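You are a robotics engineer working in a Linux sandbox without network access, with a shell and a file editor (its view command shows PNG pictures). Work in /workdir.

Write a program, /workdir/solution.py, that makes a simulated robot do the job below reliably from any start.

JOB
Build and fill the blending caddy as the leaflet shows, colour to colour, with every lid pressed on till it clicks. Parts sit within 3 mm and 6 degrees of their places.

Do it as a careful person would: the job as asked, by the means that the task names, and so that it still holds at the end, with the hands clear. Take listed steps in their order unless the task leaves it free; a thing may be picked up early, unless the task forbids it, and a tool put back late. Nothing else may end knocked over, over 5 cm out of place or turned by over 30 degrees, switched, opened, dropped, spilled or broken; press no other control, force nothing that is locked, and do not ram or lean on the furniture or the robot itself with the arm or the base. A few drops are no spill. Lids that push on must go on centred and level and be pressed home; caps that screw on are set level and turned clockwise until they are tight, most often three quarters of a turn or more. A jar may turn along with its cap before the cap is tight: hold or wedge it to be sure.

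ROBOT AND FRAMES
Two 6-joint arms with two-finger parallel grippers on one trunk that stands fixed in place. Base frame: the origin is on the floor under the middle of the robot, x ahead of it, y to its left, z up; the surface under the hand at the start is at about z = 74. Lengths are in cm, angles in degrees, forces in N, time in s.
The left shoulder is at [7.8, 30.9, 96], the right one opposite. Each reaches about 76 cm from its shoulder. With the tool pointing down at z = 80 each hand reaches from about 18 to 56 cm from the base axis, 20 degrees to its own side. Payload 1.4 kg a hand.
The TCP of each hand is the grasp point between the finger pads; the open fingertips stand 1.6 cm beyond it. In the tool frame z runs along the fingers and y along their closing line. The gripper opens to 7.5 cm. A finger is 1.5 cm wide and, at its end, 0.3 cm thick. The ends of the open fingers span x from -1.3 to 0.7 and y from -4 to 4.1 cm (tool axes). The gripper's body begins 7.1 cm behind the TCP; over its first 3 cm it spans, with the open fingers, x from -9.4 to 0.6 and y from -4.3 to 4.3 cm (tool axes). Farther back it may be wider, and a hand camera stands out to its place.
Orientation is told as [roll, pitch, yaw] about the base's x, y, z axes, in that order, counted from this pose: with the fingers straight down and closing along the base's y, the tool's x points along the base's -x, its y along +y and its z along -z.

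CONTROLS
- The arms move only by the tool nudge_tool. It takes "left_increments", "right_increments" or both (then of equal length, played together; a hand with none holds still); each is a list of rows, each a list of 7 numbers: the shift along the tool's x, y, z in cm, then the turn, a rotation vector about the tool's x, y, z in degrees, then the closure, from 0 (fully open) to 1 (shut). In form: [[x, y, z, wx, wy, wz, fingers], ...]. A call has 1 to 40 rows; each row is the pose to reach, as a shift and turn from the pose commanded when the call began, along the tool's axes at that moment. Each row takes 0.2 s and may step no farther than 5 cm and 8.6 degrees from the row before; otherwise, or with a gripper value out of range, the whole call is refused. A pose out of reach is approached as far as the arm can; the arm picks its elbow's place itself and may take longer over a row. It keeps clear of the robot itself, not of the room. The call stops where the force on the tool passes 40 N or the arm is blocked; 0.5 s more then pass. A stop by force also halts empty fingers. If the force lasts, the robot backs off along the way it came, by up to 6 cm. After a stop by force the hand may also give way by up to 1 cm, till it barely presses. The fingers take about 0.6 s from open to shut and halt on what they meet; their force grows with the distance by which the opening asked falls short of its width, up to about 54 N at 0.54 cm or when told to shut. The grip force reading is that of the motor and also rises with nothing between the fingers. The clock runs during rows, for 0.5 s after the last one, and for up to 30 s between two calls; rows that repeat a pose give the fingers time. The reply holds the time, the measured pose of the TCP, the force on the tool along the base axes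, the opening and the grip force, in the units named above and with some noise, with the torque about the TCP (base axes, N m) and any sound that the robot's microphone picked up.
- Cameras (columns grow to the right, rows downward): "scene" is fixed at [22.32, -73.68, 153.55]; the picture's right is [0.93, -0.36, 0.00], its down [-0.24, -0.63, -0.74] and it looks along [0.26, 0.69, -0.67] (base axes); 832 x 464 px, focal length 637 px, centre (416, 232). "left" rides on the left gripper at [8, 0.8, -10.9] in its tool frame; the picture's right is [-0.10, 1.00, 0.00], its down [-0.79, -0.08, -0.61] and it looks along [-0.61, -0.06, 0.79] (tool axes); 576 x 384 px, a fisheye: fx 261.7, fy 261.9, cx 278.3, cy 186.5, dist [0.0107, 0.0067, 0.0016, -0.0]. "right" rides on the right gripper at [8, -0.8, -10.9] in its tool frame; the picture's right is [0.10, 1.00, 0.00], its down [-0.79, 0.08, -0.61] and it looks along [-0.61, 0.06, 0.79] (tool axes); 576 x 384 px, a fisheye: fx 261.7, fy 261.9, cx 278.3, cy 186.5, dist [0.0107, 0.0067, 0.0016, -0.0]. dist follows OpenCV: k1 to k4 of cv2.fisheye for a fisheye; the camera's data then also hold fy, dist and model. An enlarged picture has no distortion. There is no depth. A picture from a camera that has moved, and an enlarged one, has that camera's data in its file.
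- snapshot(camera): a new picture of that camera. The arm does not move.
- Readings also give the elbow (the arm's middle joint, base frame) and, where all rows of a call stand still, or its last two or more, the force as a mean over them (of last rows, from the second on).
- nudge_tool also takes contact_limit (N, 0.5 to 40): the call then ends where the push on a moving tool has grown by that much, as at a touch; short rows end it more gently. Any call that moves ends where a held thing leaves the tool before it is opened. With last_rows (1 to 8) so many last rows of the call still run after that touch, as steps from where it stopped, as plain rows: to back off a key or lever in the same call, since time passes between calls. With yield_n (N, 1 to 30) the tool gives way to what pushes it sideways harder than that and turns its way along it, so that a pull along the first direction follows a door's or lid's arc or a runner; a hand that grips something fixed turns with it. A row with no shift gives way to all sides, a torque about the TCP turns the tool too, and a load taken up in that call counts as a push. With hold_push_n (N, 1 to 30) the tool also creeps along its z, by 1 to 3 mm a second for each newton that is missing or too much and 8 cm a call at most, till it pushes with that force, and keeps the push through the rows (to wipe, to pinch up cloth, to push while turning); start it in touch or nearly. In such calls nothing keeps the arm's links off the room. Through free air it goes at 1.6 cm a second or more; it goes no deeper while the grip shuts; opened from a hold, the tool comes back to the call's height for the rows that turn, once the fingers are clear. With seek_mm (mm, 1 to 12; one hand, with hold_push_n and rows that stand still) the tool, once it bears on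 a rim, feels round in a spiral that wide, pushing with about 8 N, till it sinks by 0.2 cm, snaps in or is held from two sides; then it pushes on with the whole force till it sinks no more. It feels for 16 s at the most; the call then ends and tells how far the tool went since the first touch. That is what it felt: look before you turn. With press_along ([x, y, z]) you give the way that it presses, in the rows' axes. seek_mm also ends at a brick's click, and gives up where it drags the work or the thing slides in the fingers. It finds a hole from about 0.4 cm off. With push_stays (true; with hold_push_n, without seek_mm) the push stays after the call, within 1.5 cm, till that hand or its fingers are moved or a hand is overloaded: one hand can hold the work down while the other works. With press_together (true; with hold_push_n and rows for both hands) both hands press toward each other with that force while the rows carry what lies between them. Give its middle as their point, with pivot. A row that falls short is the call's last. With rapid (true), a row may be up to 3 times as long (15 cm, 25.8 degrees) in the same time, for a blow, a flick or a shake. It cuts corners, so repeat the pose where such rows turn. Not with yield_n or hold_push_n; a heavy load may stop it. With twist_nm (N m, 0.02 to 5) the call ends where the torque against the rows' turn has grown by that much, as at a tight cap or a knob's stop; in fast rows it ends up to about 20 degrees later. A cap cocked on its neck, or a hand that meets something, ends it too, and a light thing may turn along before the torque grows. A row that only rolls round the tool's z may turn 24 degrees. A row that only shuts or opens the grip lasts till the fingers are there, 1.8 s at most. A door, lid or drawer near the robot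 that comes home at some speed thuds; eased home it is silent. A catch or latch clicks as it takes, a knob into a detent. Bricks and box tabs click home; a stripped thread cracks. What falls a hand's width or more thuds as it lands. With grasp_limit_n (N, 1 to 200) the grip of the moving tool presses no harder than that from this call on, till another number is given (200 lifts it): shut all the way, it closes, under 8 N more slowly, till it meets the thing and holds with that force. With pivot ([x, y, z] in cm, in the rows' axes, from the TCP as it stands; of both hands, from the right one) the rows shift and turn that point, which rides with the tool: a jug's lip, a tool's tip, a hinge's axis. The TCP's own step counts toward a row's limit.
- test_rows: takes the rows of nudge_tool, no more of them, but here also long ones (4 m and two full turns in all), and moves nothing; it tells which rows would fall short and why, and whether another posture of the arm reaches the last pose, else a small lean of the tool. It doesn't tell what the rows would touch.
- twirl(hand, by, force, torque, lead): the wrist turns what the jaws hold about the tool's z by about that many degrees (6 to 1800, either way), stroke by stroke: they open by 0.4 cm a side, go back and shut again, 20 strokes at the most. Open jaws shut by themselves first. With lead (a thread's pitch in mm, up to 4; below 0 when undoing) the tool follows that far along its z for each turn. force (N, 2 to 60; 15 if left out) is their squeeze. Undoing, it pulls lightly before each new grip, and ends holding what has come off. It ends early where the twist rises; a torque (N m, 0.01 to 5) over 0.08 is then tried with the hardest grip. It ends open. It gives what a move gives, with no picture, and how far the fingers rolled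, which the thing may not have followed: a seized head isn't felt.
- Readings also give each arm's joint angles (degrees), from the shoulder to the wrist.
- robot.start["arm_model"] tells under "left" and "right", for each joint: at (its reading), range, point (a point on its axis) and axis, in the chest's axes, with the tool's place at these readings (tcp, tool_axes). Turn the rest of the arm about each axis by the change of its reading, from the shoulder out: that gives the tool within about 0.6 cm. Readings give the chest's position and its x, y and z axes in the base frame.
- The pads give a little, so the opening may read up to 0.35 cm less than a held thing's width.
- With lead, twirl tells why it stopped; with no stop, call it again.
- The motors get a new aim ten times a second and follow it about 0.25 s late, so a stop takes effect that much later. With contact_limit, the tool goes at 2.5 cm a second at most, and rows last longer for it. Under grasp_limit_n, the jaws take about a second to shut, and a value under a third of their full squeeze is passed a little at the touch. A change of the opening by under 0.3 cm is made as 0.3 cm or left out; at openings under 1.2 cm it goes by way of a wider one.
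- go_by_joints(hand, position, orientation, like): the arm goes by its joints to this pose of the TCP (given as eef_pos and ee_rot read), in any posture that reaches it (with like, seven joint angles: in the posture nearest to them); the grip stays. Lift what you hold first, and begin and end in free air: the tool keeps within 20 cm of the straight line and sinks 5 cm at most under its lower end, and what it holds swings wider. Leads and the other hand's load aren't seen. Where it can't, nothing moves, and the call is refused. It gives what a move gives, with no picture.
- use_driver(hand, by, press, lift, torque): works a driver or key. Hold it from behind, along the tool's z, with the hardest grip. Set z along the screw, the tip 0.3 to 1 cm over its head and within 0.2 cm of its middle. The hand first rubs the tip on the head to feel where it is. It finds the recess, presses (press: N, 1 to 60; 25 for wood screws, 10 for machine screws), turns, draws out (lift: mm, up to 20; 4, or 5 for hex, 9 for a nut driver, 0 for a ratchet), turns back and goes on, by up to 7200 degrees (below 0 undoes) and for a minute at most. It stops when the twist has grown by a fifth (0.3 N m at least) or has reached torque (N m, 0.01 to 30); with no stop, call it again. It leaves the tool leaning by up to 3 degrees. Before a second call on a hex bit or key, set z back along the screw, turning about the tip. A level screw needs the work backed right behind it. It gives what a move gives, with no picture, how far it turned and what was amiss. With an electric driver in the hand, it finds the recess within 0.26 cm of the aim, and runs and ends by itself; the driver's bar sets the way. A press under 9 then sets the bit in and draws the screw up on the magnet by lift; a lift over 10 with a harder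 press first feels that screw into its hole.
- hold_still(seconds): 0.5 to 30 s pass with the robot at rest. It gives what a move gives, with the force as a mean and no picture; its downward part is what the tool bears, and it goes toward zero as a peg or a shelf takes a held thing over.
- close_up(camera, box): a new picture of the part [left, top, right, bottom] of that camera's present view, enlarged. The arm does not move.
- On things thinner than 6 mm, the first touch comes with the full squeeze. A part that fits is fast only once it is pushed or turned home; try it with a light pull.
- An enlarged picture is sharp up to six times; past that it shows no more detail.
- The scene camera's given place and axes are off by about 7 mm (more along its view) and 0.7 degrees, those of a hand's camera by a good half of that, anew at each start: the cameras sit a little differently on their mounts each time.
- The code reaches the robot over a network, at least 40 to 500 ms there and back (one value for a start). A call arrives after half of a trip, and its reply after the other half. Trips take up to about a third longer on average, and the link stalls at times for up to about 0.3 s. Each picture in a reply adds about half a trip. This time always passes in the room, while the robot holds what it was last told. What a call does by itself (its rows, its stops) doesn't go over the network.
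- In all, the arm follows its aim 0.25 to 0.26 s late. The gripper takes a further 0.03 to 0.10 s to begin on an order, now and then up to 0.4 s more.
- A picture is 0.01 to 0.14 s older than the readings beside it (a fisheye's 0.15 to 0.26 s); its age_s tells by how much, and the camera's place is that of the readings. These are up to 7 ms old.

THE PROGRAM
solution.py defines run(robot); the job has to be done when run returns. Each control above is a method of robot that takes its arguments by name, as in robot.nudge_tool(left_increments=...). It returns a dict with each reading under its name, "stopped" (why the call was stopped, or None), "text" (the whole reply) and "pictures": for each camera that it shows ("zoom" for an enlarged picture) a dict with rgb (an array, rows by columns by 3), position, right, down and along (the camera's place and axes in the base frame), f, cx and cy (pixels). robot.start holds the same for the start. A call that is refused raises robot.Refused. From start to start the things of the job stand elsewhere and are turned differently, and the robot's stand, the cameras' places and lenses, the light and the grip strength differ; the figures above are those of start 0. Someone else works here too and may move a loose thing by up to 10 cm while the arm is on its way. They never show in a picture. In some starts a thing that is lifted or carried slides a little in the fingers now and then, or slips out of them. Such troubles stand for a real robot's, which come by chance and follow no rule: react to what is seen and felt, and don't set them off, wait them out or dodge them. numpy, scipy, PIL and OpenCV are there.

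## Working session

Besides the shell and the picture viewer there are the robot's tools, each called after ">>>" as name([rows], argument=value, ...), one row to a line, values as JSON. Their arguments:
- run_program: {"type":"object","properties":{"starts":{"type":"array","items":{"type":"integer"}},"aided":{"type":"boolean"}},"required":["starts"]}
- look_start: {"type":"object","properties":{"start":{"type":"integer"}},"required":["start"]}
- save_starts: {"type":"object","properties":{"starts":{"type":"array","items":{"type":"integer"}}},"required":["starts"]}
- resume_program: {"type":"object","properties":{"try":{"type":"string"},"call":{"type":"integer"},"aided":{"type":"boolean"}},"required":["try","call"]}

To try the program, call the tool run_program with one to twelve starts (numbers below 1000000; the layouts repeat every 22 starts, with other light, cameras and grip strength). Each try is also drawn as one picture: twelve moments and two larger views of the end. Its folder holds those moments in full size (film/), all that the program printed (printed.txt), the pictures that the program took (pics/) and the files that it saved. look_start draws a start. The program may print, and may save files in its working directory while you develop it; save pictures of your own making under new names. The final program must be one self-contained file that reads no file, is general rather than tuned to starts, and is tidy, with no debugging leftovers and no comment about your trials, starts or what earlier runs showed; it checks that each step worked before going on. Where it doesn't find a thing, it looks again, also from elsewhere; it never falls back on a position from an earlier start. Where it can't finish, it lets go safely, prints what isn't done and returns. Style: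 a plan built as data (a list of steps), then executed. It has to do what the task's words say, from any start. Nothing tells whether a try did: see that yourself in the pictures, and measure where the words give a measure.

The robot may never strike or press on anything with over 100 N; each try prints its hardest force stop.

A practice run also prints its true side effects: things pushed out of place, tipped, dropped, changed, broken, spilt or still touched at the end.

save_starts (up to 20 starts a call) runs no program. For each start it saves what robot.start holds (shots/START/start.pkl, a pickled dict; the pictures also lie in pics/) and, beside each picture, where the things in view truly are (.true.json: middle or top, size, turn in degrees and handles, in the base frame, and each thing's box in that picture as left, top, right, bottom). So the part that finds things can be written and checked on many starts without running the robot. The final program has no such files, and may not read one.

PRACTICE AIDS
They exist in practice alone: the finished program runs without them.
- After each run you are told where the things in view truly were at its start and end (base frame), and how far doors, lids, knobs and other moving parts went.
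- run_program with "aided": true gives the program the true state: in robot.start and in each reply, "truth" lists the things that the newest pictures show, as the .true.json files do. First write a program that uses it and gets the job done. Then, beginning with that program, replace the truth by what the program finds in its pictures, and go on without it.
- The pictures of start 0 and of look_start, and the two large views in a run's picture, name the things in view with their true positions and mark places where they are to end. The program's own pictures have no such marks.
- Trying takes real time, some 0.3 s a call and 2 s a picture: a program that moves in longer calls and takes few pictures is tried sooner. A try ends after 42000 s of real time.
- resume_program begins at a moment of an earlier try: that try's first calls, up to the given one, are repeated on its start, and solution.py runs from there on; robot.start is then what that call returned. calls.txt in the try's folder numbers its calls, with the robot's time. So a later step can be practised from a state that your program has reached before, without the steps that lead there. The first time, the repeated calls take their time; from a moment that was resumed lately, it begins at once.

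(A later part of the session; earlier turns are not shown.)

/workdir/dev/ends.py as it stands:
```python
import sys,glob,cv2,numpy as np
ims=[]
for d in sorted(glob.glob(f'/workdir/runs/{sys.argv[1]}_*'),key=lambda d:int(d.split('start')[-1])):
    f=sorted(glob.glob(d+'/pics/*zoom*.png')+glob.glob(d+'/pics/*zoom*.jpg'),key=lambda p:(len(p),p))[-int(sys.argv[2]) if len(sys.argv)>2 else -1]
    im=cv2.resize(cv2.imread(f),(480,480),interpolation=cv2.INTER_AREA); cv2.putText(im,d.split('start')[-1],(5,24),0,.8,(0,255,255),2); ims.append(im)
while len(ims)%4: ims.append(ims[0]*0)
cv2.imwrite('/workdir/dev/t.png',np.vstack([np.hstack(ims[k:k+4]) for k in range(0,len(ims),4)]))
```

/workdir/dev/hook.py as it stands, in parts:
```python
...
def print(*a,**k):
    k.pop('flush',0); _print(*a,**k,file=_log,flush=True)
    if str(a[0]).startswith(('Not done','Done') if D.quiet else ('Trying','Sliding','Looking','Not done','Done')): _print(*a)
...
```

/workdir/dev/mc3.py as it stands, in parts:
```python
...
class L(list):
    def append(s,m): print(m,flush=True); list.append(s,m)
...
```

>>> run_program(starts=[142,143,144,145,146,147,148,149,150,151,152,173])

```text
start 142: the program ran to its end; ended at 1502 s after 849 calls; force stops 0; side effects: none; picture: runs/061_start142/film.png
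truly, at the start (base frame, cm): caddy base middle [49.1, 1.7, 75.0], turned -102.0 degrees; pink ink cube middle [47.9, 24.6, 75.9], turned -100.0 degrees; pink mini blender middle [51.5, -30.9, 80.0], turned -90.0 degrees; orange ink cube middle [43.5, 39.1, 75.9], turned 94.0 degrees; orange mini blender middle [51.5, -17.1, 80.0], turned -90.0 degrees; yellow ink cube middle [53.7, 33.7, 75.9], turned -89.0 degrees; yellow mini blender middle [51.5, -35.5, 80.0], turned -90.0 degrees; teal ink cube middle [40.7, 21.4, 75.9], turned 101.0 degrees; teal mini blender middle [51.5, -21.7, 80.0], turned -90.0 degrees; purple ink cube middle [30.1, 35.2, 75.0], turned -87.0 degrees; purple mini blender middle [51.5, -26.3, 80.0], turned -90.0 degrees; wooden upright middle [42.5, -20.3, 79.3], turned -90.0 degrees; wooden upright middle [42.5, -32.3, 79.3], turned -90.0 degrees; tool rail middle [34.2, -26.3, 76.2], turned -90.0 degrees; pink lid middle [55.6, 19.7, 75.4], turned 126.0 degrees; orange lid middle [36.8, 26.7, 75.4], turned 173.0 degrees
truly, at the end (base frame, cm): caddy base middle [30.8, 1.4, 75.0], turned -85.0 degrees; pink ink cube middle [27.1, 9.5, 76.4], turned -174.0 degrees; pink mini blender middle [33.3, 10.2, 81.8], turned -40.0 degrees; orange ink cube middle [27.5, 5.3, 76.4], turned 5.0 degrees; orange mini blender middle [33.7, 5.9, 81.8], turned -49.0 degrees; yellow ink cube middle [27.9, 1.1, 76.4], turned -174.0 degrees; yellow mini blender middle [34.2, 1.8, 81.8], turned -54.0 degrees; teal ink cube middle [28.2, -3.1, 76.4], turned 5.0 degrees; teal mini blender middle [34.5, -2.5, 81.8], turned -55.0 degrees; purple ink cube middle [28.7, -7.3, 76.4], turned 95.0 degrees; purple mini blender middle [34.9, -6.6, 81.8], turned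 -70.0 degrees; wooden upright middle [35.1, -9.5, 79.1], turned -85.0 degrees; wooden upright middle [33.0, 12.9, 79.1], turned -85.0 degrees; tool rail middle [34.1, 1.7, 82.8], turned -85.0 degrees; pink lid middle [27.1, 9.5, 77.4], turned 6.0 degrees; orange lid middle [27.5, 5.3, 77.4], turned 95.0 degrees
Done: the caddy is built and filled.

start 143: the program ran to its end; ended at 1500 s after 815 calls; force stops 0; side effects: none; picture: runs/061_start143/film.png
truly, at the start (base frame, cm): caddy base middle [49.7, 11.6, 75.0], turned -82.0 degrees; pink ink cube middle [43.0, 37.3, 75.9], turned -86.0 degrees; pink mini blender middle [52.2, -25.4, 80.0], turned -96.0 degrees; orange ink cube middle [31.3, 44.7, 75.9], turned 79.0 degrees; orange mini blender middle [53.5, -11.6, 80.0], turned -96.0 degrees; yellow ink cube middle [54.1, 39.2, 75.9], turned -117.0 degrees; yellow mini blender middle [51.7, -29.9, 80.0], turned -96.0 degrees; teal ink cube middle [35.7, 30.3, 75.9], turned -46.0 degrees; teal mini blender middle [53.1, -16.2, 80.0], turned -96.0 degrees; purple ink cube middle [36.5, 43.4, 75.9], turned 166.0 degrees; purple mini blender middle [52.6, -20.8, 80.0], turned -96.0 degrees; wooden upright middle [44.2, -13.9, 79.3], turned -96.0 degrees; wooden upright middle [43.1, -25.9, 79.3], turned -96.0 degrees; tool rail middle [35.4, -19.1, 76.2], turned -96.0 degrees; pink lid middle [33.8, 36.5, 75.4], turned 126.0 degrees; orange lid middle [30.3, 51.8, 75.2], turned -128.0 degrees
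truly, at the end (base frame, cm): caddy base middle [31.5, 8.9, 75.0], turned -80.0 degrees; pink ink cube middle [27.3, 16.6, 76.4], turned -80.0 degrees; pink mini blender middle [33.3, 17.9, 81.8], turned -62.0 degrees; orange ink cube middle [27.9, 12.6, 76.4], turned 10.0 degrees; orange mini blender middle [34.2, 13.8, 81.8], turned -78.0 degrees; yellow ink cube middle [28.7, 8.4, 76.4], turned 100.0 degrees; yellow mini blender middle [34.9, 9.7, 81.8], turned -31.0 degrees; teal ink cube middle [29.4, 4.2, 76.4], turned -171.0 degrees; teal mini blender middle [35.5, 5.4, 81.8], turned -62.0 degrees; purple ink cube middle [30.1, 0.1, 76.4], turned 99.0 degrees; purple mini blender middle [36.3, 1.2, 81.8], turned -85.0 degrees; wooden upright middle [36.7, -1.6, 79.1], turned -80.0 degrees; wooden upright middle [32.9, 20.5, 79.1], turned -80.0 degrees; tool rail middle [34.8, 9.5, 82.8], turned -81.0 degrees; pink lid middle [27.3, 16.6, 77.4], turned 100.0 degrees; orange lid middle [27.9, 12.6, 77.4], turned 99.0 degrees
Sliding the base: the base is not where it was.
Done: the caddy is built and filled.

start 144: the program ran to its end; ended at 1573 s after 835 calls; force stops 0; side effects: none; picture: runs/061_start144/film.png
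truly, at the start (base frame, cm): caddy base middle [45.7, -6.8, 75.0], turned 174.0 degrees; pink ink cube middle [44.6, 35.5, 75.9], turned -75.0 degrees; pink mini blender middle [51.1, -41.0, 80.0], turned -104.0 degrees; orange ink cube middle [32.5, 29.5, 75.9], turned 146.0 degrees; orange mini blender middle [54.5, -27.6, 80.0], turned -104.0 degrees; yellow ink cube middle [55.9, 28.9, 75.9], turned 0.0 degrees; yellow mini blender middle [50.0, -45.4, 80.0], turned -104.0 degrees; teal ink cube middle [31.7, 12.0, 75.6], turned -42.0 degrees; teal mini blender middle [53.4, -32.1, 80.0], turned -104.0 degrees; purple ink cube middle [39.6, 28.5, 75.9], turned -70.0 degrees; purple mini blender middle [52.2, -36.5, 80.0], turned -104.0 degrees; wooden upright middle [45.0, -28.5, 79.3], turned -104.0 degrees; wooden upright middle [42.0, -40.1, 79.3], turned -104.0 degrees; tool rail middle [35.5, -32.3, 76.2], turned -104.0 degrees; pink lid middle [53.2, 13.7, 75.4], turned -65.0 degrees; orange lid middle [44.9, 15.8, 75.4], turned -85.0 degrees
truly, at the end (base frame, cm): caddy base middle [37.1, -4.9, 75.0], turned -169.0 degrees; pink ink cube middle [44.8, -0.4, 76.4], turned -169.0 degrees; pink mini blender middle [45.9, -6.3, 81.8], turned -55.0 degrees; orange ink cube middle [40.6, -1.2, 76.4], turned 102.0 degrees; orange mini blender middle [41.9, -7.2, 81.8], turned -63.0 degrees; yellow ink cube middle [36.5, -2.1, 76.4], turned -79.0 degrees; yellow mini blender middle [37.8, -7.9, 81.8], turned -39.0 degrees; teal ink cube middle [32.4, -2.8, 76.4], turned -79.0 degrees; teal mini blender middle [33.5, -8.9, 81.8], turned -61.0 degrees; purple ink cube middle [28.2, -3.7, 76.4], turned -169.0 degrees; purple mini blender middle [29.5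, -9.8, 81.8], turned -62.0 degrees; wooden upright middle [48.7, -5.9, 79.1], turned -169.0 degrees; wooden upright middle [26.8, -10.3, 79.1], turned 11.0 degrees; tool rail middle [37.7, -8.1, 82.8], turned -168.0 degrees; pink lid middle [44.8, -0.4, 77.4], turned -169.0 degrees; orange lid middle [40.6, -1.2, 77.4], turned -169.0 degrees
Done: the caddy is built and filled.

start 145: the program ran to its end; ended at 1657 s after 885 calls; force stops 0; side effects: none; picture: runs/061_start145/film.png
truly, at the start (base frame, cm): caddy base middle [37.4, 7.6, 75.0], turned 6.0 degrees; pink ink cube middle [37.4, 35.2, 75.9], turned 105.0 degrees; pink mini blender middle [47.3, -22.3, 80.0], turned -95.0 degrees; orange ink cube middle [23.9, 47.1, 75.6], turned 143.0 degrees; orange mini blender middle [48.5, -8.6, 80.0], turned -95.0 degrees; yellow ink cube middle [31.8, 50.4, 75.9], turned -111.0 degrees; yellow mini blender middle [46.9, -26.9, 80.0], turned -95.0 degrees; teal ink cube middle [25.9, 29.1, 75.9], turned 21.0 degrees; teal mini blender middle [48.1, -13.2, 80.0], turned -95.0 degrees; purple ink cube middle [37.3, 47.5, 75.9], turned 174.0 degrees; purple mini blender middle [47.7, -17.7, 80.0], turned -95.0 degrees; wooden upright middle [39.3, -10.9, 79.3], turned -95.0 degrees; wooden upright middle [38.2, -22.9, 79.3], turned -95.0 degrees; tool rail middle [30.5, -16.2, 76.2], turned -95.0 degrees; pink lid middle [46.3, 42.0, 75.4], turned -119.0 degrees; orange lid middle [40.0, 52.5, 75.3], turned -16.0 degrees
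truly, at the end (base frame, cm): caddy base middle [36.3, 6.0, 75.0], turned -10.0 degrees; pink ink cube middle [27.4, 4.6, 76.4], turned 80.0 degrees; pink mini blender middle [28.6, 10.9, 81.8], turned -38.0 degrees; orange ink cube middle [31.7, 3.9, 76.4], turned -10.0 degrees; orange mini blender middle [32.7, 10.2, 81.8], turned -76.0 degrees; yellow ink cube middle [35.7, 3.1, 76.4], turned 170.0 degrees; yellow mini blender middle [37.0, 9.4, 81.8], turned -61.0 degrees; teal ink cube middle [39.8, 2.4, 76.4], turned -10.0 degrees; teal mini blender middle [41.0, 8.7, 81.8], turned -38.0 degrees; purple ink cube middle [44.0, 1.6, 76.4], turned 170.0 degrees; purple mini blender middle [45.2, 7.9, 81.8], turned -83.0 degrees; wooden upright middle [47.9, 7.3, 79.1], turned -10.0 degrees; wooden upright middle [25.8, 11.3, 79.1], turned -10.0 degrees; tool rail middle [36.9, 9.3, 82.8], turned -10.0 degrees; pink lid middle [27.4, 4.6, 77.4], turned 170.0 degrees; orange lid middle [31.7, 3.9, 77.4], turned -100.0 degrees
Done: the caddy is built and filled.

start 146: the program ran to its end; ended at 1474 s after 843 calls; force stops 0; side effects: none; picture: runs/061_start146/film.png
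truly, at the start (base frame, cm): caddy base middle [44.3, 12.6, 75.0], turned -88.0 degrees; pink ink cube middle [43.0, 37.3, 75.9], turned -86.0 degrees; pink mini blender middle [49.2, -26.5, 80.0], turned -109.0 degrees; orange ink cube middle [28.5, 42.7, 75.0], turned 134.0 degrees; orange mini blender middle [53.6, -13.4, 80.0], turned -109.0 degrees; yellow ink cube middle [50.0, 37.1, 75.9], turned 23.0 degrees; yellow mini blender middle [47.7, -30.8, 80.0], turned -109.0 degrees; teal ink cube middle [37.1, 32.0, 75.9], turned 118.0 degrees; teal mini blender middle [52.2, -17.7, 80.0], turned -109.0 degrees; purple ink cube middle [36.3, 43.1, 75.9], turned 59.0 degrees; purple mini blender middle [50.7, -22.1, 80.0], turned -109.0 degrees; wooden upright middle [44.1, -13.5, 79.3], turned -109.0 degrees; wooden upright middle [40.2, -24.9, 79.3], turned -109.0 degrees; tool rail middle [34.3, -16.6, 76.2], turned -109.0 degrees; pink lid middle [48.6, 29.0, 75.4], turned 19.0 degrees; orange lid middle [43.0, 31.3, 75.4], turned -87.0 degrees
truly, at the end (base frame, cm): caddy base middle [32.2, 10.3, 75.0], turned -70.0 degrees; pink ink cube middle [26.6, 17.1, 76.4], turned -160.0 degrees; pink mini blender middle [32.4, 19.4, 81.8], turned -19.0 degrees; orange ink cube middle [28.0, 13.2, 76.4], turned 20.0 degrees; orange mini blender middle [33.9, 15.3, 81.8], turned -57.0 degrees; yellow ink cube middle [29.5, 9.3, 76.4], turned -70.0 degrees; yellow mini blender middle [35.4, 11.6, 81.8], turned -41.0 degrees; teal ink cube middle [31.0, 5.3, 76.4], turned 20.0 degrees; teal mini blender middle [36.8, 7.5, 81.8], turned -94.0 degrees; purple ink cube middle [32.4, 1.3, 76.4], turned -70.0 degrees; purple mini blender middle [38.1, 3.4, 81.8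], turned -79.0 degrees; wooden upright middle [39.2, 0.9, 79.1], turned -70.0 degrees; wooden upright middle [31.5, 21.9, 79.1], turned -70.0 degrees; tool rail middle [35.3, 11.4, 82.8], turned -70.0 degrees; pink lid middle [26.6, 17.1, 77.4], turned -70.0 degrees; orange lid middle [28.0, 13.2, 77.4], turned -160.0 degrees
Done: the caddy is built and filled.

start 147: the program ran to its end; ended at 1602 s after 867 calls; force stops 0; side effects: none; picture: runs/061_start147/film.png
truly, at the start (base frame, cm): caddy base middle [46.4, 6.8, 75.0], turned -85.0 degrees; pink ink cube middle [43.1, 31.8, 75.9], turned -82.0 degrees; pink mini blender middle [51.4, -25.6, 80.0], turned -91.0 degrees; orange ink cube middle [35.6, 38.3, 75.9], turned 68.0 degrees; orange mini blender middle [51.6, -11.8, 80.0], turned -91.0 degrees; yellow ink cube middle [51.8, 32.3, 75.9], turned -30.0 degrees; yellow mini blender middle [51.3, -30.2, 80.0], turned -91.0 degrees; teal ink cube middle [38.4, 25.0, 75.9], turned 4.0 degrees; teal mini blender middle [51.5, -16.4, 80.0], turned -91.0 degrees; purple ink cube middle [29.1, 42.5, 75.6], turned 46.0 degrees; purple mini blender middle [51.4, -21.0, 80.0], turned -91.0 degrees; wooden upright middle [42.6, -14.8, 79.3], turned -91.0 degrees; wooden upright middle [42.3, -26.8, 79.3], turned -91.0 degrees; tool rail middle [34.1, -20.7, 76.2], turned -91.0 degrees; pink lid middle [53.9, 24.3, 75.4], turned -147.0 degrees; orange lid middle [43.5, 25.8, 75.4], turned -83.0 degrees
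truly, at the end (base frame, cm): caddy base middle [29.6, 7.3, 75.0], turned -85.0 degrees; pink ink cube middle [26.0, 15.4, 76.4], turned -85.0 degrees; pink mini blender middle [32.2, 16.0, 81.8], turned -44.0 degrees; orange ink cube middle [26.3, 11.2, 76.4], turned 5.0 degrees; orange mini blender middle [32.5, 11.8, 81.8], turned -61.0 degrees; yellow ink cube middle [26.7, 7.0, 76.4], turned -85.0 degrees; yellow mini blender middle [33.0, 7.7, 81.8], turned -40.0 degrees; teal ink cube middle [27.1, 2.9, 76.4], turned -85.0 degrees; teal mini blender middle [33.3, 3.4, 81.8], turned -41.0 degrees; purple ink cube middle [27.4, -1.3, 76.4], turned -85.0 degrees; purple mini blender middle [33.7, -0.8, 81.8], turned -55.0 degrees; wooden upright middle [33.9, -3.5, 79.1], turned -85.0 degrees; wooden upright middle [31.9, 18.8, 79.1], turned -85.0 degrees; tool rail middle [33.0, 7.7, 82.8], turned -85.0 degrees; pink lid middle [26.0, 15.4, 77.4], turned -175.0 degrees; orange lid middle [26.3, 11.2, 77.4], turned -175.0 degrees
Trying to set the purple ink cube in its pocket: stopped in row 15 (left hand): the held thing left the tool; the commanded pose is now the measured one.
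Done: the caddy is built and filled.

start 148: the program ran to its end; ended at 1463 s after 816 calls; force stops 0; side effects: none; picture: runs/061_start148/film.png
truly, at the start (base frame, cm): caddy base middle [50.9, 5.5, 75.0], turned 38.0 degrees; pink ink cube middle [59.3, 32.4, 75.9], turned -48.0 degrees; pink mini blender middle [56.9, -31.5, 80.0], turned -106.0 degrees; orange ink cube middle [36.2, 40.1, 75.7], turned 133.0 degrees; orange mini blender middle [60.6, -18.2, 80.0], turned -106.0 degrees; yellow ink cube middle [57.5, 38.8, 75.9], turned -82.0 degrees; yellow mini blender middle [55.7, -35.9, 80.0], turned -106.0 degrees; teal ink cube middle [50.1, 32.2, 75.9], turned -4.0 degrees; teal mini blender middle [59.4, -22.6, 80.0], turned -106.0 degrees; purple ink cube middle [42.2, 36.6, 75.9], turned -174.0 degrees; purple mini blender middle [58.1, -27.1, 80.0], turned -106.0 degrees; wooden upright middle [51.1, -18.9, 79.3], turned -106.0 degrees; wooden upright middle [47.9, -30.4, 79.3], turned -106.0 degrees; tool rail middle [41.5, -22.4, 76.2], turned -106.0 degrees; pink lid middle [58.7, 26.8, 75.4], turned -89.0 degrees; orange lid middle [50.7, 26.1, 75.4], turned -81.0 degrees
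truly, at the end (base frame, cm): caddy base middle [38.1, 0.3, 75.0], turned 57.0 degrees; pink ink cube middle [36.0, -8.3, 76.4], turned -123.0 degrees; pink mini blender middle [30.8, -4.8, 81.8], turned -74.0 degrees; orange ink cube middle [38.2, -4.8, 76.4], turned 147.0 degrees; orange mini blender middle [33.1, -1.3, 81.8], turned -102.0 degrees; yellow ink cube middle [40.6, -1.3, 76.4], turned -123.0 degrees; yellow mini blender middle [35.3, 2.3, 81.8], turned -57.0 degrees; teal mini blender middle [37.5, 5.7, 81.8], turned -49.0 degrees; purple ink cube middle [45.2, 5.7, 76.4], turned 147.0 degrees; purple mini blender middle [39.8, 9.2, 81.8], turned -48.0 degrees; wooden upright middle [29.3, -7.3, 79.1], turned -123.0 degrees; wooden upright middle [41.4, 11.5, 79.1], turned -123.0 degrees; tool rail middle [35.3, 2.2, 82.8], turned -123.0 degrees; pink lid middle [36.0, -8.3, 77.4], turned -124.0 degrees; orange lid middle [38.2, -4.8, 77.4], turned 147.0 degrees; yellow lid middle [40.6, -1.3, 77.4], turned 147.0 degrees
Done: the caddy is built and filled.

start 149: the program ran to its end; ended at 1738 s after 801 calls; force stops 0; side effects: none; picture: runs/061_start149/film.png
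truly, at the start (base frame, cm): caddy base middle [50.7, 10.6, 75.0], turned -159.0 degrees; pink ink cube middle [39.1, 26.6, 75.9], turned -6.0 degrees; pink mini blender middle [57.2, -29.5, 80.0], turned -98.0 degrees; orange ink cube middle [33.6, 41.5, 75.0], turned 109.0 degrees; orange mini blender middle [59.3, -15.8, 80.0], turned -98.0 degrees; yellow ink cube middle [61.1, 37.2, 75.7], turned -60.0 degrees; yellow mini blender middle [56.5, -34.0, 80.0], turned -98.0 degrees; teal ink cube middle [37.8, 32.3, 75.9], turned 92.0 degrees; teal mini blender middle [58.6, -20.4, 80.0], turned -98.0 degrees; purple ink cube middle [50.7, 38.3, 75.9], turned -81.0 degrees; purple mini blender middle [57.9, -24.9, 80.0], turned -98.0 degrees; wooden upright middle [49.9, -17.7, 79.3], turned -98.0 degrees; wooden upright middle [48.1, -29.5, 79.3], turned -98.0 degrees; tool rail middle [40.8, -22.4, 76.2], turned -98.0 degrees; pink lid middle [58.9, 25.1, 75.4], turned 54.0 degrees; orange lid middle [36.3, 48.2, 75.1], turned -43.0 degrees
truly, at the end (base frame, cm): caddy base middle [38.3, 0.6, 75.0], turned -178.0 degrees; pink ink cube middle [46.6, 3.7, 76.4], turned 2.0 degrees; pink mini blender middle [46.9, -2.3, 81.8], turned -69.0 degrees; orange ink cube middle [42.4, 3.6, 76.4], turned 92.0 degrees; orange mini blender middle [42.8, -2.4, 81.8], turned -83.0 degrees; yellow ink cube middle [38.2, 3.4, 76.4], turned -88.0 degrees; yellow mini blender middle [38.4, -2.5, 81.8], turned -52.0 degrees; teal ink cube middle [34.1, 3.3, 76.4], turned 2.0 degrees; teal mini blender middle [34.2, -2.7, 81.8], turned -59.0 degrees; purple ink cube middle [29.8, 3.1, 76.4], turned -178.0 degrees; purple mini blender middle [30.2, -2.8, 81.8], turned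 -74.0 degrees; wooden upright middle [49.6, -2.3, 79.1], turned -178.0 degrees; wooden upright middle [27.2, -3.1, 79.1], turned 2.0 degrees; tool rail middle [38.5, -2.6, 82.8], turned -178.0 degrees; pink lid middle [46.6, 3.7, 77.4], turned 91.0 degrees; orange lid middle [42.4, 3.6, 77.4], turned -178.0 degrees
Done: the caddy is built and filled.

start 150: the program ran to its end; ended at 1539 s after 852 calls; force stops 0; side effects: none; picture: runs/061_start150/film.png
truly, at the start (base frame, cm): caddy base middle [54.8, 12.6, 75.0], turned -91.0 degrees; pink ink cube middle [48.0, 37.3, 75.9], turned -86.0 degrees; pink mini blender middle [57.3, -22.4, 80.0], turned -97.0 degrees; orange ink cube middle [53.2, 48.9, 75.9], turned -108.0 degrees; orange mini blender middle [59.0, -8.7, 80.0], turned -97.0 degrees; yellow ink cube middle [56.0, 43.3, 75.9], turned -88.0 degrees; yellow mini blender middle [56.7, -26.9, 80.0], turned -97.0 degrees; teal ink cube middle [35.0, 28.5, 75.6], turned 90.0 degrees; teal mini blender middle [58.4, -13.2, 80.0], turned -97.0 degrees; purple ink cube middle [48.0, 43.3, 75.9], turned -83.0 degrees; purple mini blender middle [57.8, -17.8, 80.0], turned -97.0 degrees; wooden upright middle [49.7, -10.7, 79.3], turned -97.0 degrees; wooden upright middle [48.1, -22.6, 79.3], turned -97.0 degrees; tool rail middle [40.7, -15.6, 76.2], turned -97.0 degrees; pink lid middle [60.7, 29.1, 75.1], turned -1.0 degrees; orange lid middle [48.0, 31.3, 75.4], turned -87.0 degrees
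truly, at the end (base frame, cm): caddy base middle [33.9, 11.6, 75.0], turned -87.0 degrees; pink ink cube middle [30.6, 19.8, 76.4], turned -87.0 degrees; pink mini blender middle [36.9, 20.2, 81.8], turned -95.0 degrees; orange ink cube middle [30.8, 15.6, 76.4], turned -177.0 degrees; orange mini blender middle [37.1, 16.0, 81.8], turned -71.0 degrees; yellow ink cube middle [31.1, 11.4, 76.4], turned -87.0 degrees; yellow mini blender middle [37.4, 11.8, 81.8], turned -56.0 degrees; teal ink cube middle [31.3, 7.3, 76.4], turned 3.0 degrees; teal mini blender middle [37.5, 7.7, 81.8], turned -56.0 degrees; purple ink cube middle [31.5, 3.1, 76.4], turned -177.0 degrees; purple mini blender middle [37.7, 3.5, 81.8], turned -70.0 degrees; wooden upright middle [37.9, 0.6, 79.1], turned -87.0 degrees; wooden upright middle [36.7, 22.9, 79.1], turned -87.0 degrees; tool rail middle [37.3, 11.8, 82.8], turned -87.0 degrees; pink lid middle [30.6, 19.8, 77.4], turned -87.0 degrees; orange lid middle [30.8, 15.6, 77.4], turned -177.0 degrees
Done: the caddy is built and filled.

start 151: the program ran to its end; ended at 1930 s after 846 calls; force stops 0; side effects: none; picture: runs/061_start151/film.png
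truly, at the start (base frame, cm): caddy base middle [43.1, 2.0, 75.0], turned -98.0 degrees; pink ink cube middle [35.7, 27.4, 75.9], turned 59.0 degrees; pink mini blender middle [46.2, -34.9, 80.0], turned -102.0 degrees; orange ink cube middle [22.8, 33.0, 75.0], turned -53.0 degrees; orange mini blender middle [49.1, -21.4, 80.0], turned -102.0 degrees; yellow ink cube middle [51.2, 35.0, 75.6], turned -94.0 degrees; yellow mini blender middle [45.2, -39.4, 80.0], turned -102.0 degrees; teal ink cube middle [38.7, 42.6, 75.9], turned -98.0 degrees; teal mini blender middle [48.1, -25.9, 80.0], turned -102.0 degrees; purple ink cube middle [35.8, 36.6, 75.9], turned 49.0 degrees; purple mini blender middle [47.1, -30.4, 80.0], turned -102.0 degrees; wooden upright middle [39.6, -22.6, 79.3], turned -102.0 degrees; wooden upright middle [37.1, -34.4, 79.3], turned -102.0 degrees; tool rail middle [30.2, -26.8, 76.2], turned -102.0 degrees; pink lid middle [49.4, 19.8, 75.4], turned 144.0 degrees; orange lid middle [31.8, 42.5, 75.4], turned -139.0 degrees
truly, at the end (base frame, cm): caddy base middle [31.3, 1.1, 75.0], turned -86.0 degrees; pink ink cube middle [27.8, 9.3, 76.4], turned 5.0 degrees; pink mini blender middle [34.0, 10.0, 81.8], turned -52.0 degrees; orange ink cube middle [28.1, 5.1, 76.4], turned 5.0 degrees; orange mini blender middle [34.3, 5.8, 81.8], turned -69.0 degrees; yellow ink cube middle [28.5, 1.0, 76.4], turned -176.0 degrees; yellow mini blender middle [34.7, 1.5, 81.8], turned -68.0 degrees; teal ink cube middle [28.8, -3.3, 76.4], turned -176.0 degrees; teal mini blender middle [35.0, -2.6, 81.8], turned -68.0 degrees; purple ink cube middle [29.1, -7.4, 76.4], turned -86.0 degrees; purple mini blender middle [35.2, -6.9, 81.8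], turned -83.0 degrees; wooden upright middle [33.8, 12.6, 79.1], turned -86.0 degrees; wooden upright middle [35.5, -9.7, 79.1], turned -86.0 degrees; tool rail middle [34.6, 1.5, 82.8], turned -86.0 degrees; pink lid middle [27.8, 9.3, 77.4], turned -175.0 degrees; orange lid middle [28.1, 5.1, 77.4], turned 95.0 degrees
Trying to set the orange ink cube in its pocket: the orange cube lay where it could not be gripped.
Trying to press the teal lid on: the fingers stopped at 0.0 cm instead of 3.3.
Done: the caddy is built and filled.

start 152: the program ran to its end; ended at 1590 s after 779 calls; force stops 0; side effects: none; picture: runs/061_start152/film.png
truly, at the start (base frame, cm): caddy base middle [47.7, 10.7, 75.0], turned -91.0 degrees; pink ink cube middle [43.0, 37.3, 75.9], turned -86.0 degrees; pink mini blender middle [51.5, -20.9, 80.0], turned -90.0 degrees; orange ink cube middle [31.2, 49.8, 75.9], turned 148.0 degrees; orange mini blender middle [51.5, -7.1, 80.0], turned -90.0 degrees; yellow ink cube middle [43.3, 50.4, 75.9], turned 145.0 degrees; yellow mini blender middle [51.5, -25.5, 80.0], turned -90.0 degrees; teal ink cube middle [29.6, 28.9, 75.5], turned 176.0 degrees; teal mini blender middle [51.5, -11.7, 80.0], turned -90.0 degrees; purple ink cube middle [43.0, 43.3, 75.9], turned -83.0 degrees; purple mini blender middle [51.5, -16.3, 80.0], turned -90.0 degrees; wooden upright middle [42.5, -10.3, 79.3], turned -90.0 degrees; wooden upright middle [42.5, -22.3, 79.3], turned -90.0 degrees; tool rail middle [34.2, -16.3, 76.2], turned -90.0 degrees; pink lid middle [55.3, 31.4, 75.4], turned 61.0 degrees; orange lid middle [48.5, 30.1, 75.4], turned -41.0 degrees
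truly, at the end (base frame, cm): caddy base middle [31.0, 11.7, 75.0], turned -86.0 degrees; pink ink cube middle [27.5, 19.8, 76.4], turned -86.0 degrees; pink mini blender middle [33.8, 20.6, 81.8], turned -64.0 degrees; orange ink cube middle [27.8, 15.7, 76.4], turned 94.0 degrees; orange mini blender middle [34.1, 16.4, 81.8], turned -42.0 degrees; yellow ink cube middle [28.1, 11.5, 76.4], turned 5.0 degrees; yellow mini blender middle [34.3, 12.1, 81.8], turned -41.0 degrees; teal ink cube middle [28.5, 7.3, 76.4], turned 94.0 degrees; teal mini blender middle [34.7, 8.0, 81.8], turned -48.0 degrees; purple ink cube middle [28.8, 3.1, 76.4], turned -176.0 degrees; purple mini blender middle [35.0, 3.7, 81.8], turned -41.0 degrees; wooden upright middle [35.2, 0.9, 79.1], turned -86.0 degrees; wooden upright middle [33.4, 23.2, 79.1], turned -86.0 degrees; tool rail middle [34.3, 12.1, 82.8], turned -86.0 degrees; pink lid middle [27.5, 19.8, 77.4], turned 4.0 degrees; orange lid middle [27.8, 15.7, 77.4], turned -86.0 degrees
Done: the caddy is built and filled.

start 173: the program ran to its end; ended at 1731 s after 839 calls; force stops 0; side effects: none; picture: runs/061_start173/film.png
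truly, at the start (base frame, cm): caddy base middle [43.1, 2.0, 75.0], turned -98.0 degrees; pink ink cube middle [35.7, 27.4, 75.9], turned 59.0 degrees; pink mini blender middle [46.2, -34.9, 80.0], turned -102.0 degrees; orange ink cube middle [22.8, 33.0, 75.0], turned -53.0 degrees; orange mini blender middle [49.1, -21.4, 80.0], turned -102.0 degrees; yellow ink cube middle [51.2, 35.1, 75.6], turned -94.0 degrees; yellow mini blender middle [45.3, -39.4, 80.0], turned -102.0 degrees; teal ink cube middle [38.7, 42.6, 75.9], turned -98.0 degrees; teal mini blender middle [48.1, -25.9, 80.0], turned -102.0 degrees; purple ink cube middle [35.8, 36.6, 75.9], turned 49.0 degrees; purple mini blender middle [47.2, -30.4, 80.0], turned -102.0 degrees; wooden upright middle [39.6, -22.6, 79.3], turned -102.0 degrees; wooden upright middle [37.1, -34.4, 79.3], turned -102.0 degrees; tool rail middle [30.2, -26.8, 76.2], turned -102.0 degrees; pink lid middle [49.4, 19.8, 75.4], turned 144.0 degrees; orange lid middle [31.8, 42.5, 75.4], turned -139.0 degrees
truly, at the end (base frame, cm): caddy base middle [32.2, 1.5, 75.0], turned -83.0 degrees; pink ink cube middle [28.4, 9.6, 76.4], turned 7.0 degrees; pink mini blender middle [34.6, 10.3, 81.8], turned -35.0 degrees; orange ink cube middle [28.9, 5.4, 76.4], turned -84.0 degrees; orange mini blender middle [35.0, 6.3, 81.8], turned -65.0 degrees; yellow ink cube middle [29.4, 1.2, 76.4], turned -173.0 degrees; yellow mini blender middle [35.6, 2.1, 81.8], turned -33.0 degrees; teal ink cube middle [29.9, -3.0, 76.4], turned -173.0 degrees; teal mini blender middle [36.1, -2.1, 81.8], turned -80.0 degrees; purple ink cube middle [30.4, -7.2, 76.4], turned -83.0 degrees; purple mini blender middle [36.6, -6.2,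 81.8], turned -81.0 degrees; wooden upright middle [36.9, -9.2, 79.1], turned -83.0 degrees; wooden upright middle [34.2, 13.1, 79.1], turned -83.0 degrees; tool rail middle [35.5, 2.0, 82.8], turned -83.0 degrees; pink lid middle [28.4, 9.6, 77.4], turned 7.0 degrees; orange lid middle [28.9, 5.4, 77.4], turned -174.0 degrees
Trying to set the orange ink cube in its pocket: the orange cube lay where it could not be gripped.
Done: the caddy is built and filled.
```

```bash
cd /workdir && python dev/ends.py 061; ls runs/061_start148 runs/061_start148/film; for d in runs/061_*; do echo $d snaps $(grep -c -i snap $d/calls.txt); done; head -3 runs/061_start148/calls.txt; md5sum solution.py runs/061_start148/solution.py
```

```text
runs/061_start148:
calls.txt
film
film.png
pics
printed.txt
solution.py

runs/061_start148/film:
00_0s.png
01_38s.png
02_108s.png
03_157s.png
04_230s.png
05_329s.png
06_506s.png
07_692s.png
08_866s.png
09_1014s.png
10_1250s.png
11_1463s.png
runs/061_start142 snaps 0
runs/061_start143 snaps 0
runs/061_start144 snaps 0
runs/061_start145 snaps 0
runs/061_start146 snaps 0
runs/061_start147 snaps 0
runs/061_start148 snaps 0
runs/061_start149 snaps 0
runs/061_start150 snaps 0
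runs/061_start151 snaps 0
runs/061_start152 snaps 0
runs/061_start173 snaps 0
1 2.7 s nudge_tool
2 5.3 s nudge_tool
3 8.1 s nudge_tool
8fcca6f2adc7ca906a193cbc28a7a8b1  solution.py
8fcca6f2adc7ca906a193cbc28a7a8b1  runs/061_start148/solution.py
```

View /workdir/dev/t.png

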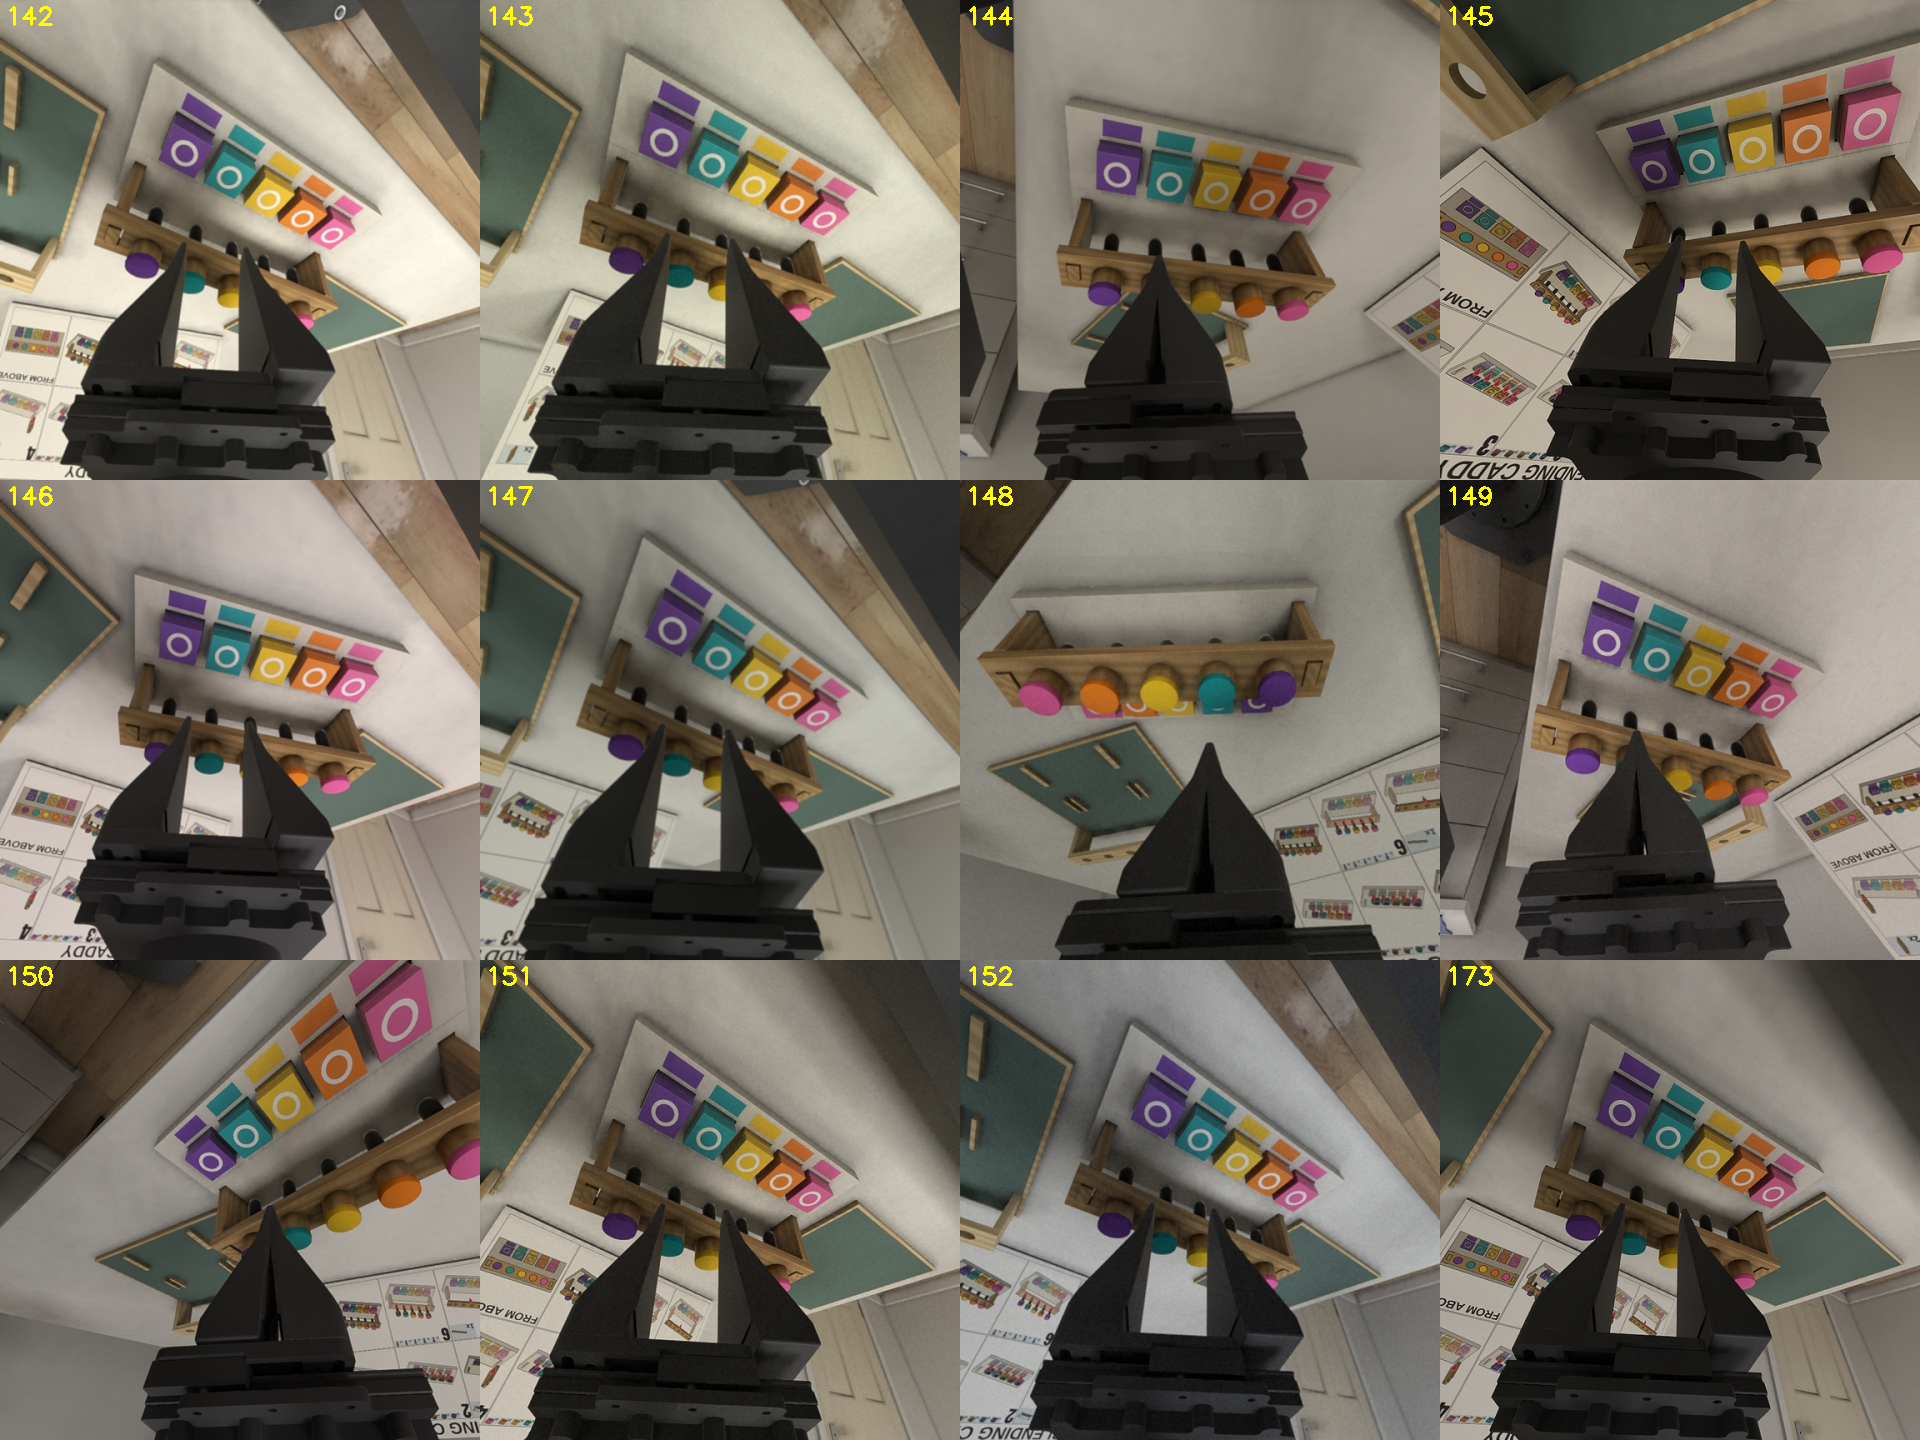

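View /workdir/runs/061_start148/film.png

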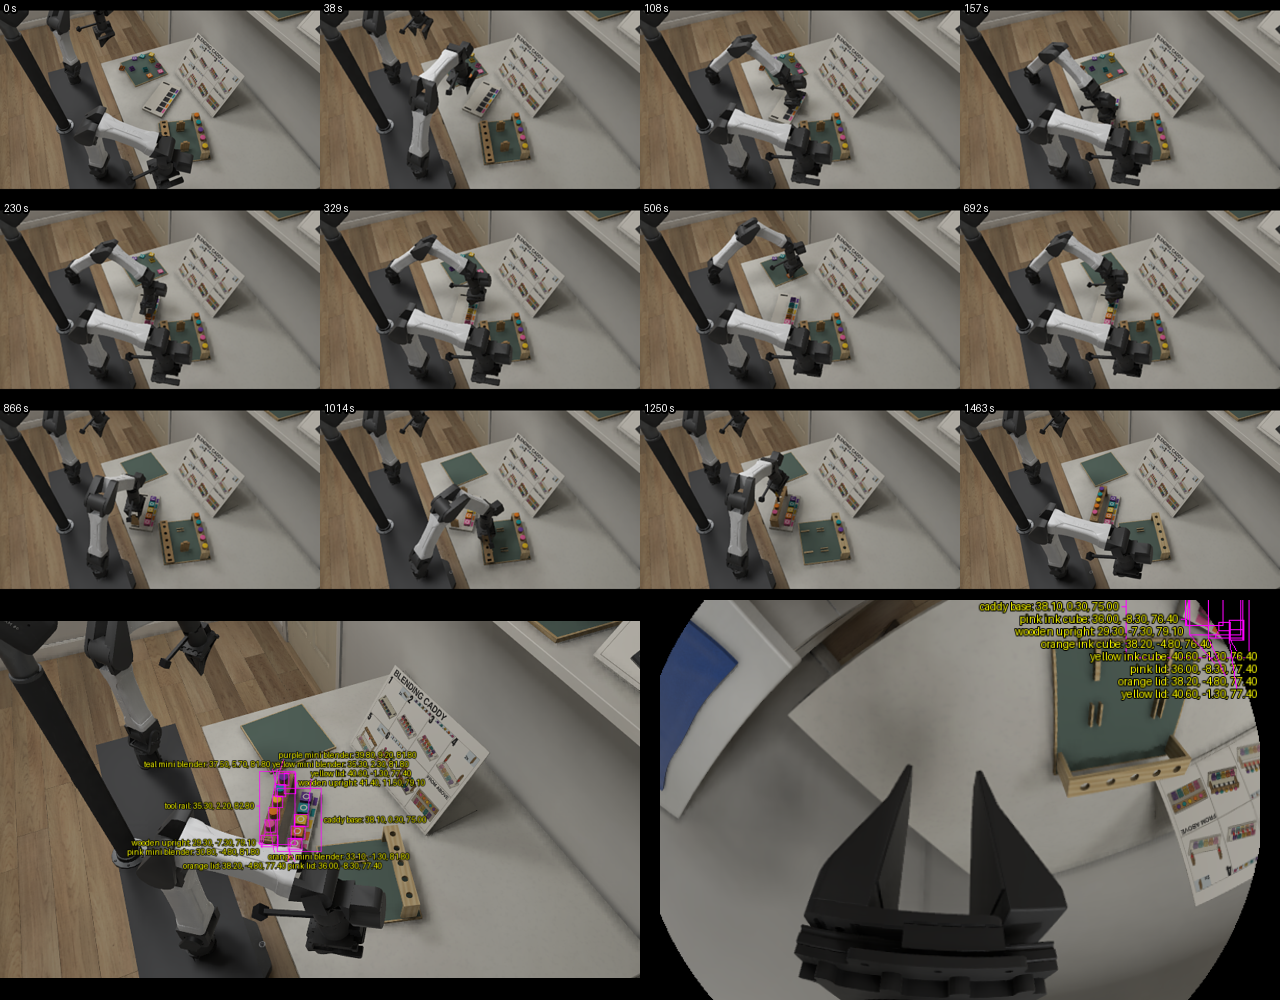

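```bash
cd /workdir && ls runs/061_start151/pics | wc -l; ls runs/061_start151/pics | grep zoom | grep -v json | sed -n '1,3p;$p'; python - <<'E'
import glob,cv2,numpy as np,re
def zooms(d): return sorted(glob.glob(f'runs/{d}/pics/*zoom*.png')+glob.glob(f'runs/{d}/pics/*zoom*.jpg'),key=lambda p:(len(p),p))
def tile(f):
    im=cv2.resize(cv2.imread(f),(240,240),interpolation=cv2.INTER_AREA); cv2.putText(im,f.split('start')[1][:3]+' '+f.split('/')[-1][:4],(4,16),0,.5,(0,255,255),2); return im
a,b=zooms('061_start148'),zooms('061_start151'); print(len(a),len(b))
ims=[tile(f) for f in a[42:66:3]]+[tile(f) for f in b[76:100]]
while len(ims)%8: ims.append(ims[0]*0)
cv2.imwrite('dev/t2.png',np.vstack([np.hstack(ims[k:k+8]) for k in range(0,len(ims),8)]))
E
```

```text
310
005_zoom.png
008_zoom.png
010_zoom.png
909_zoom.png
144 152
```

View /workdir/dev/t2.png

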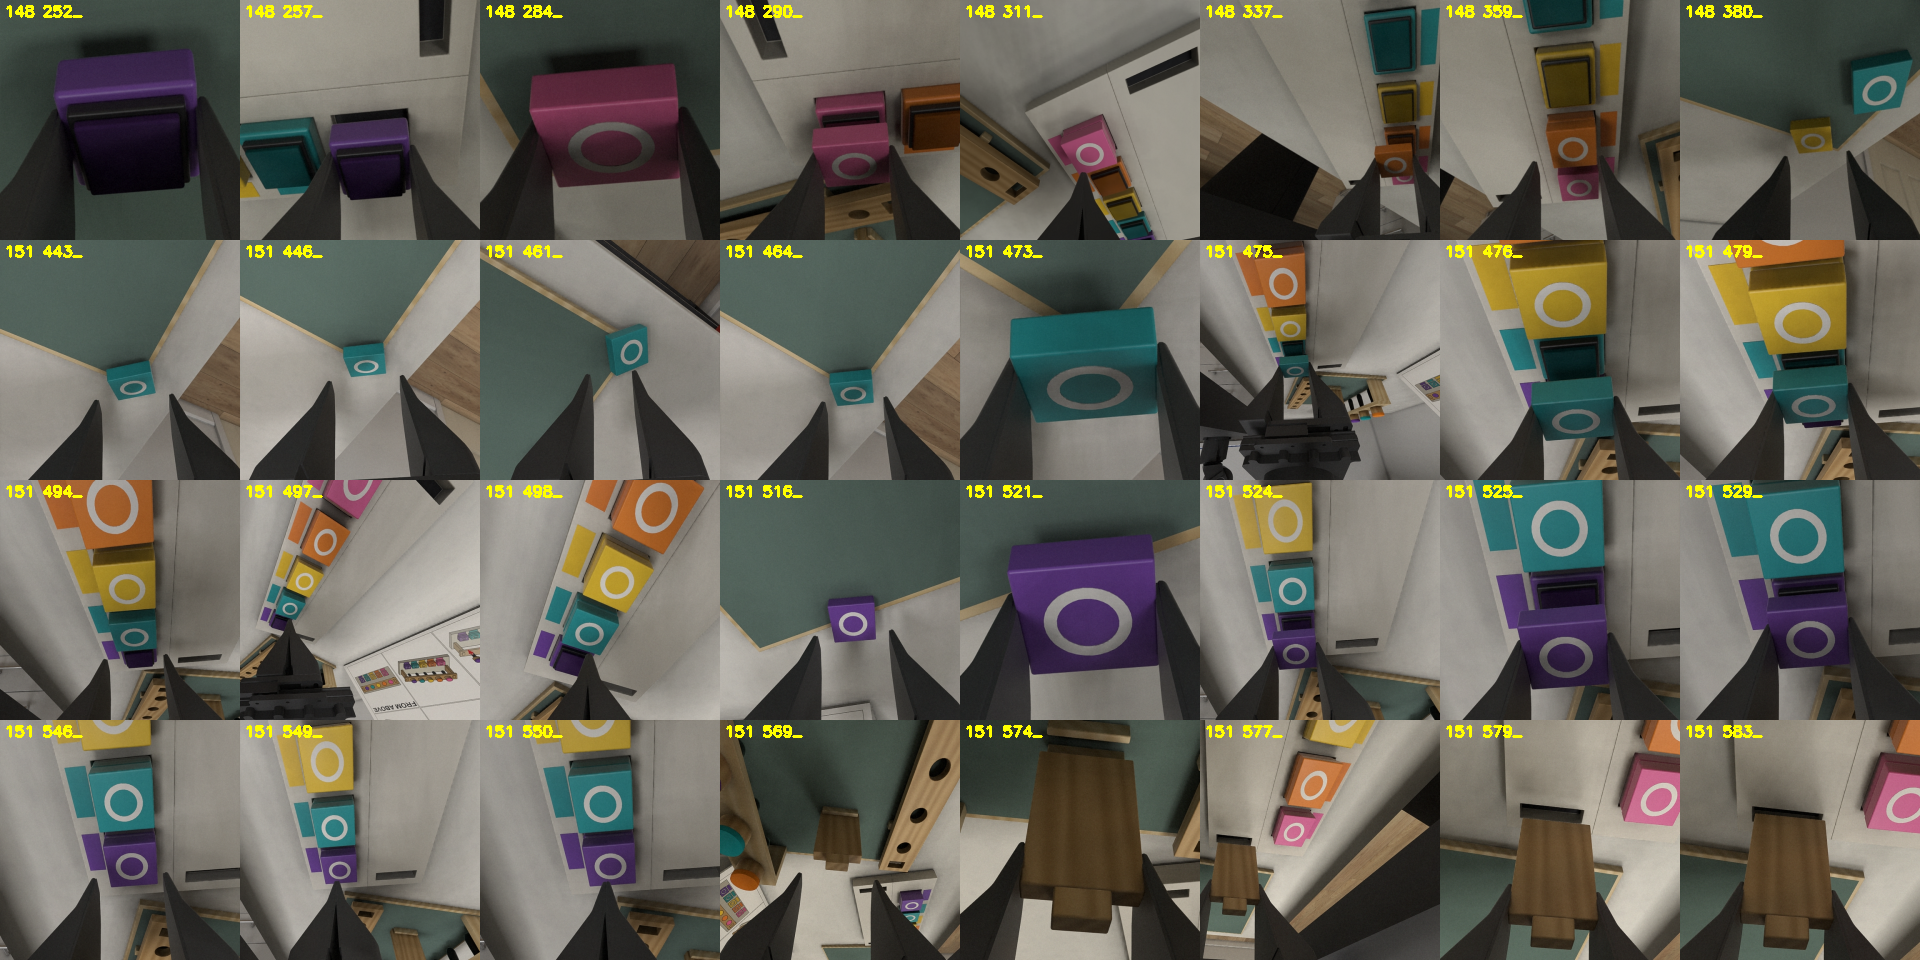

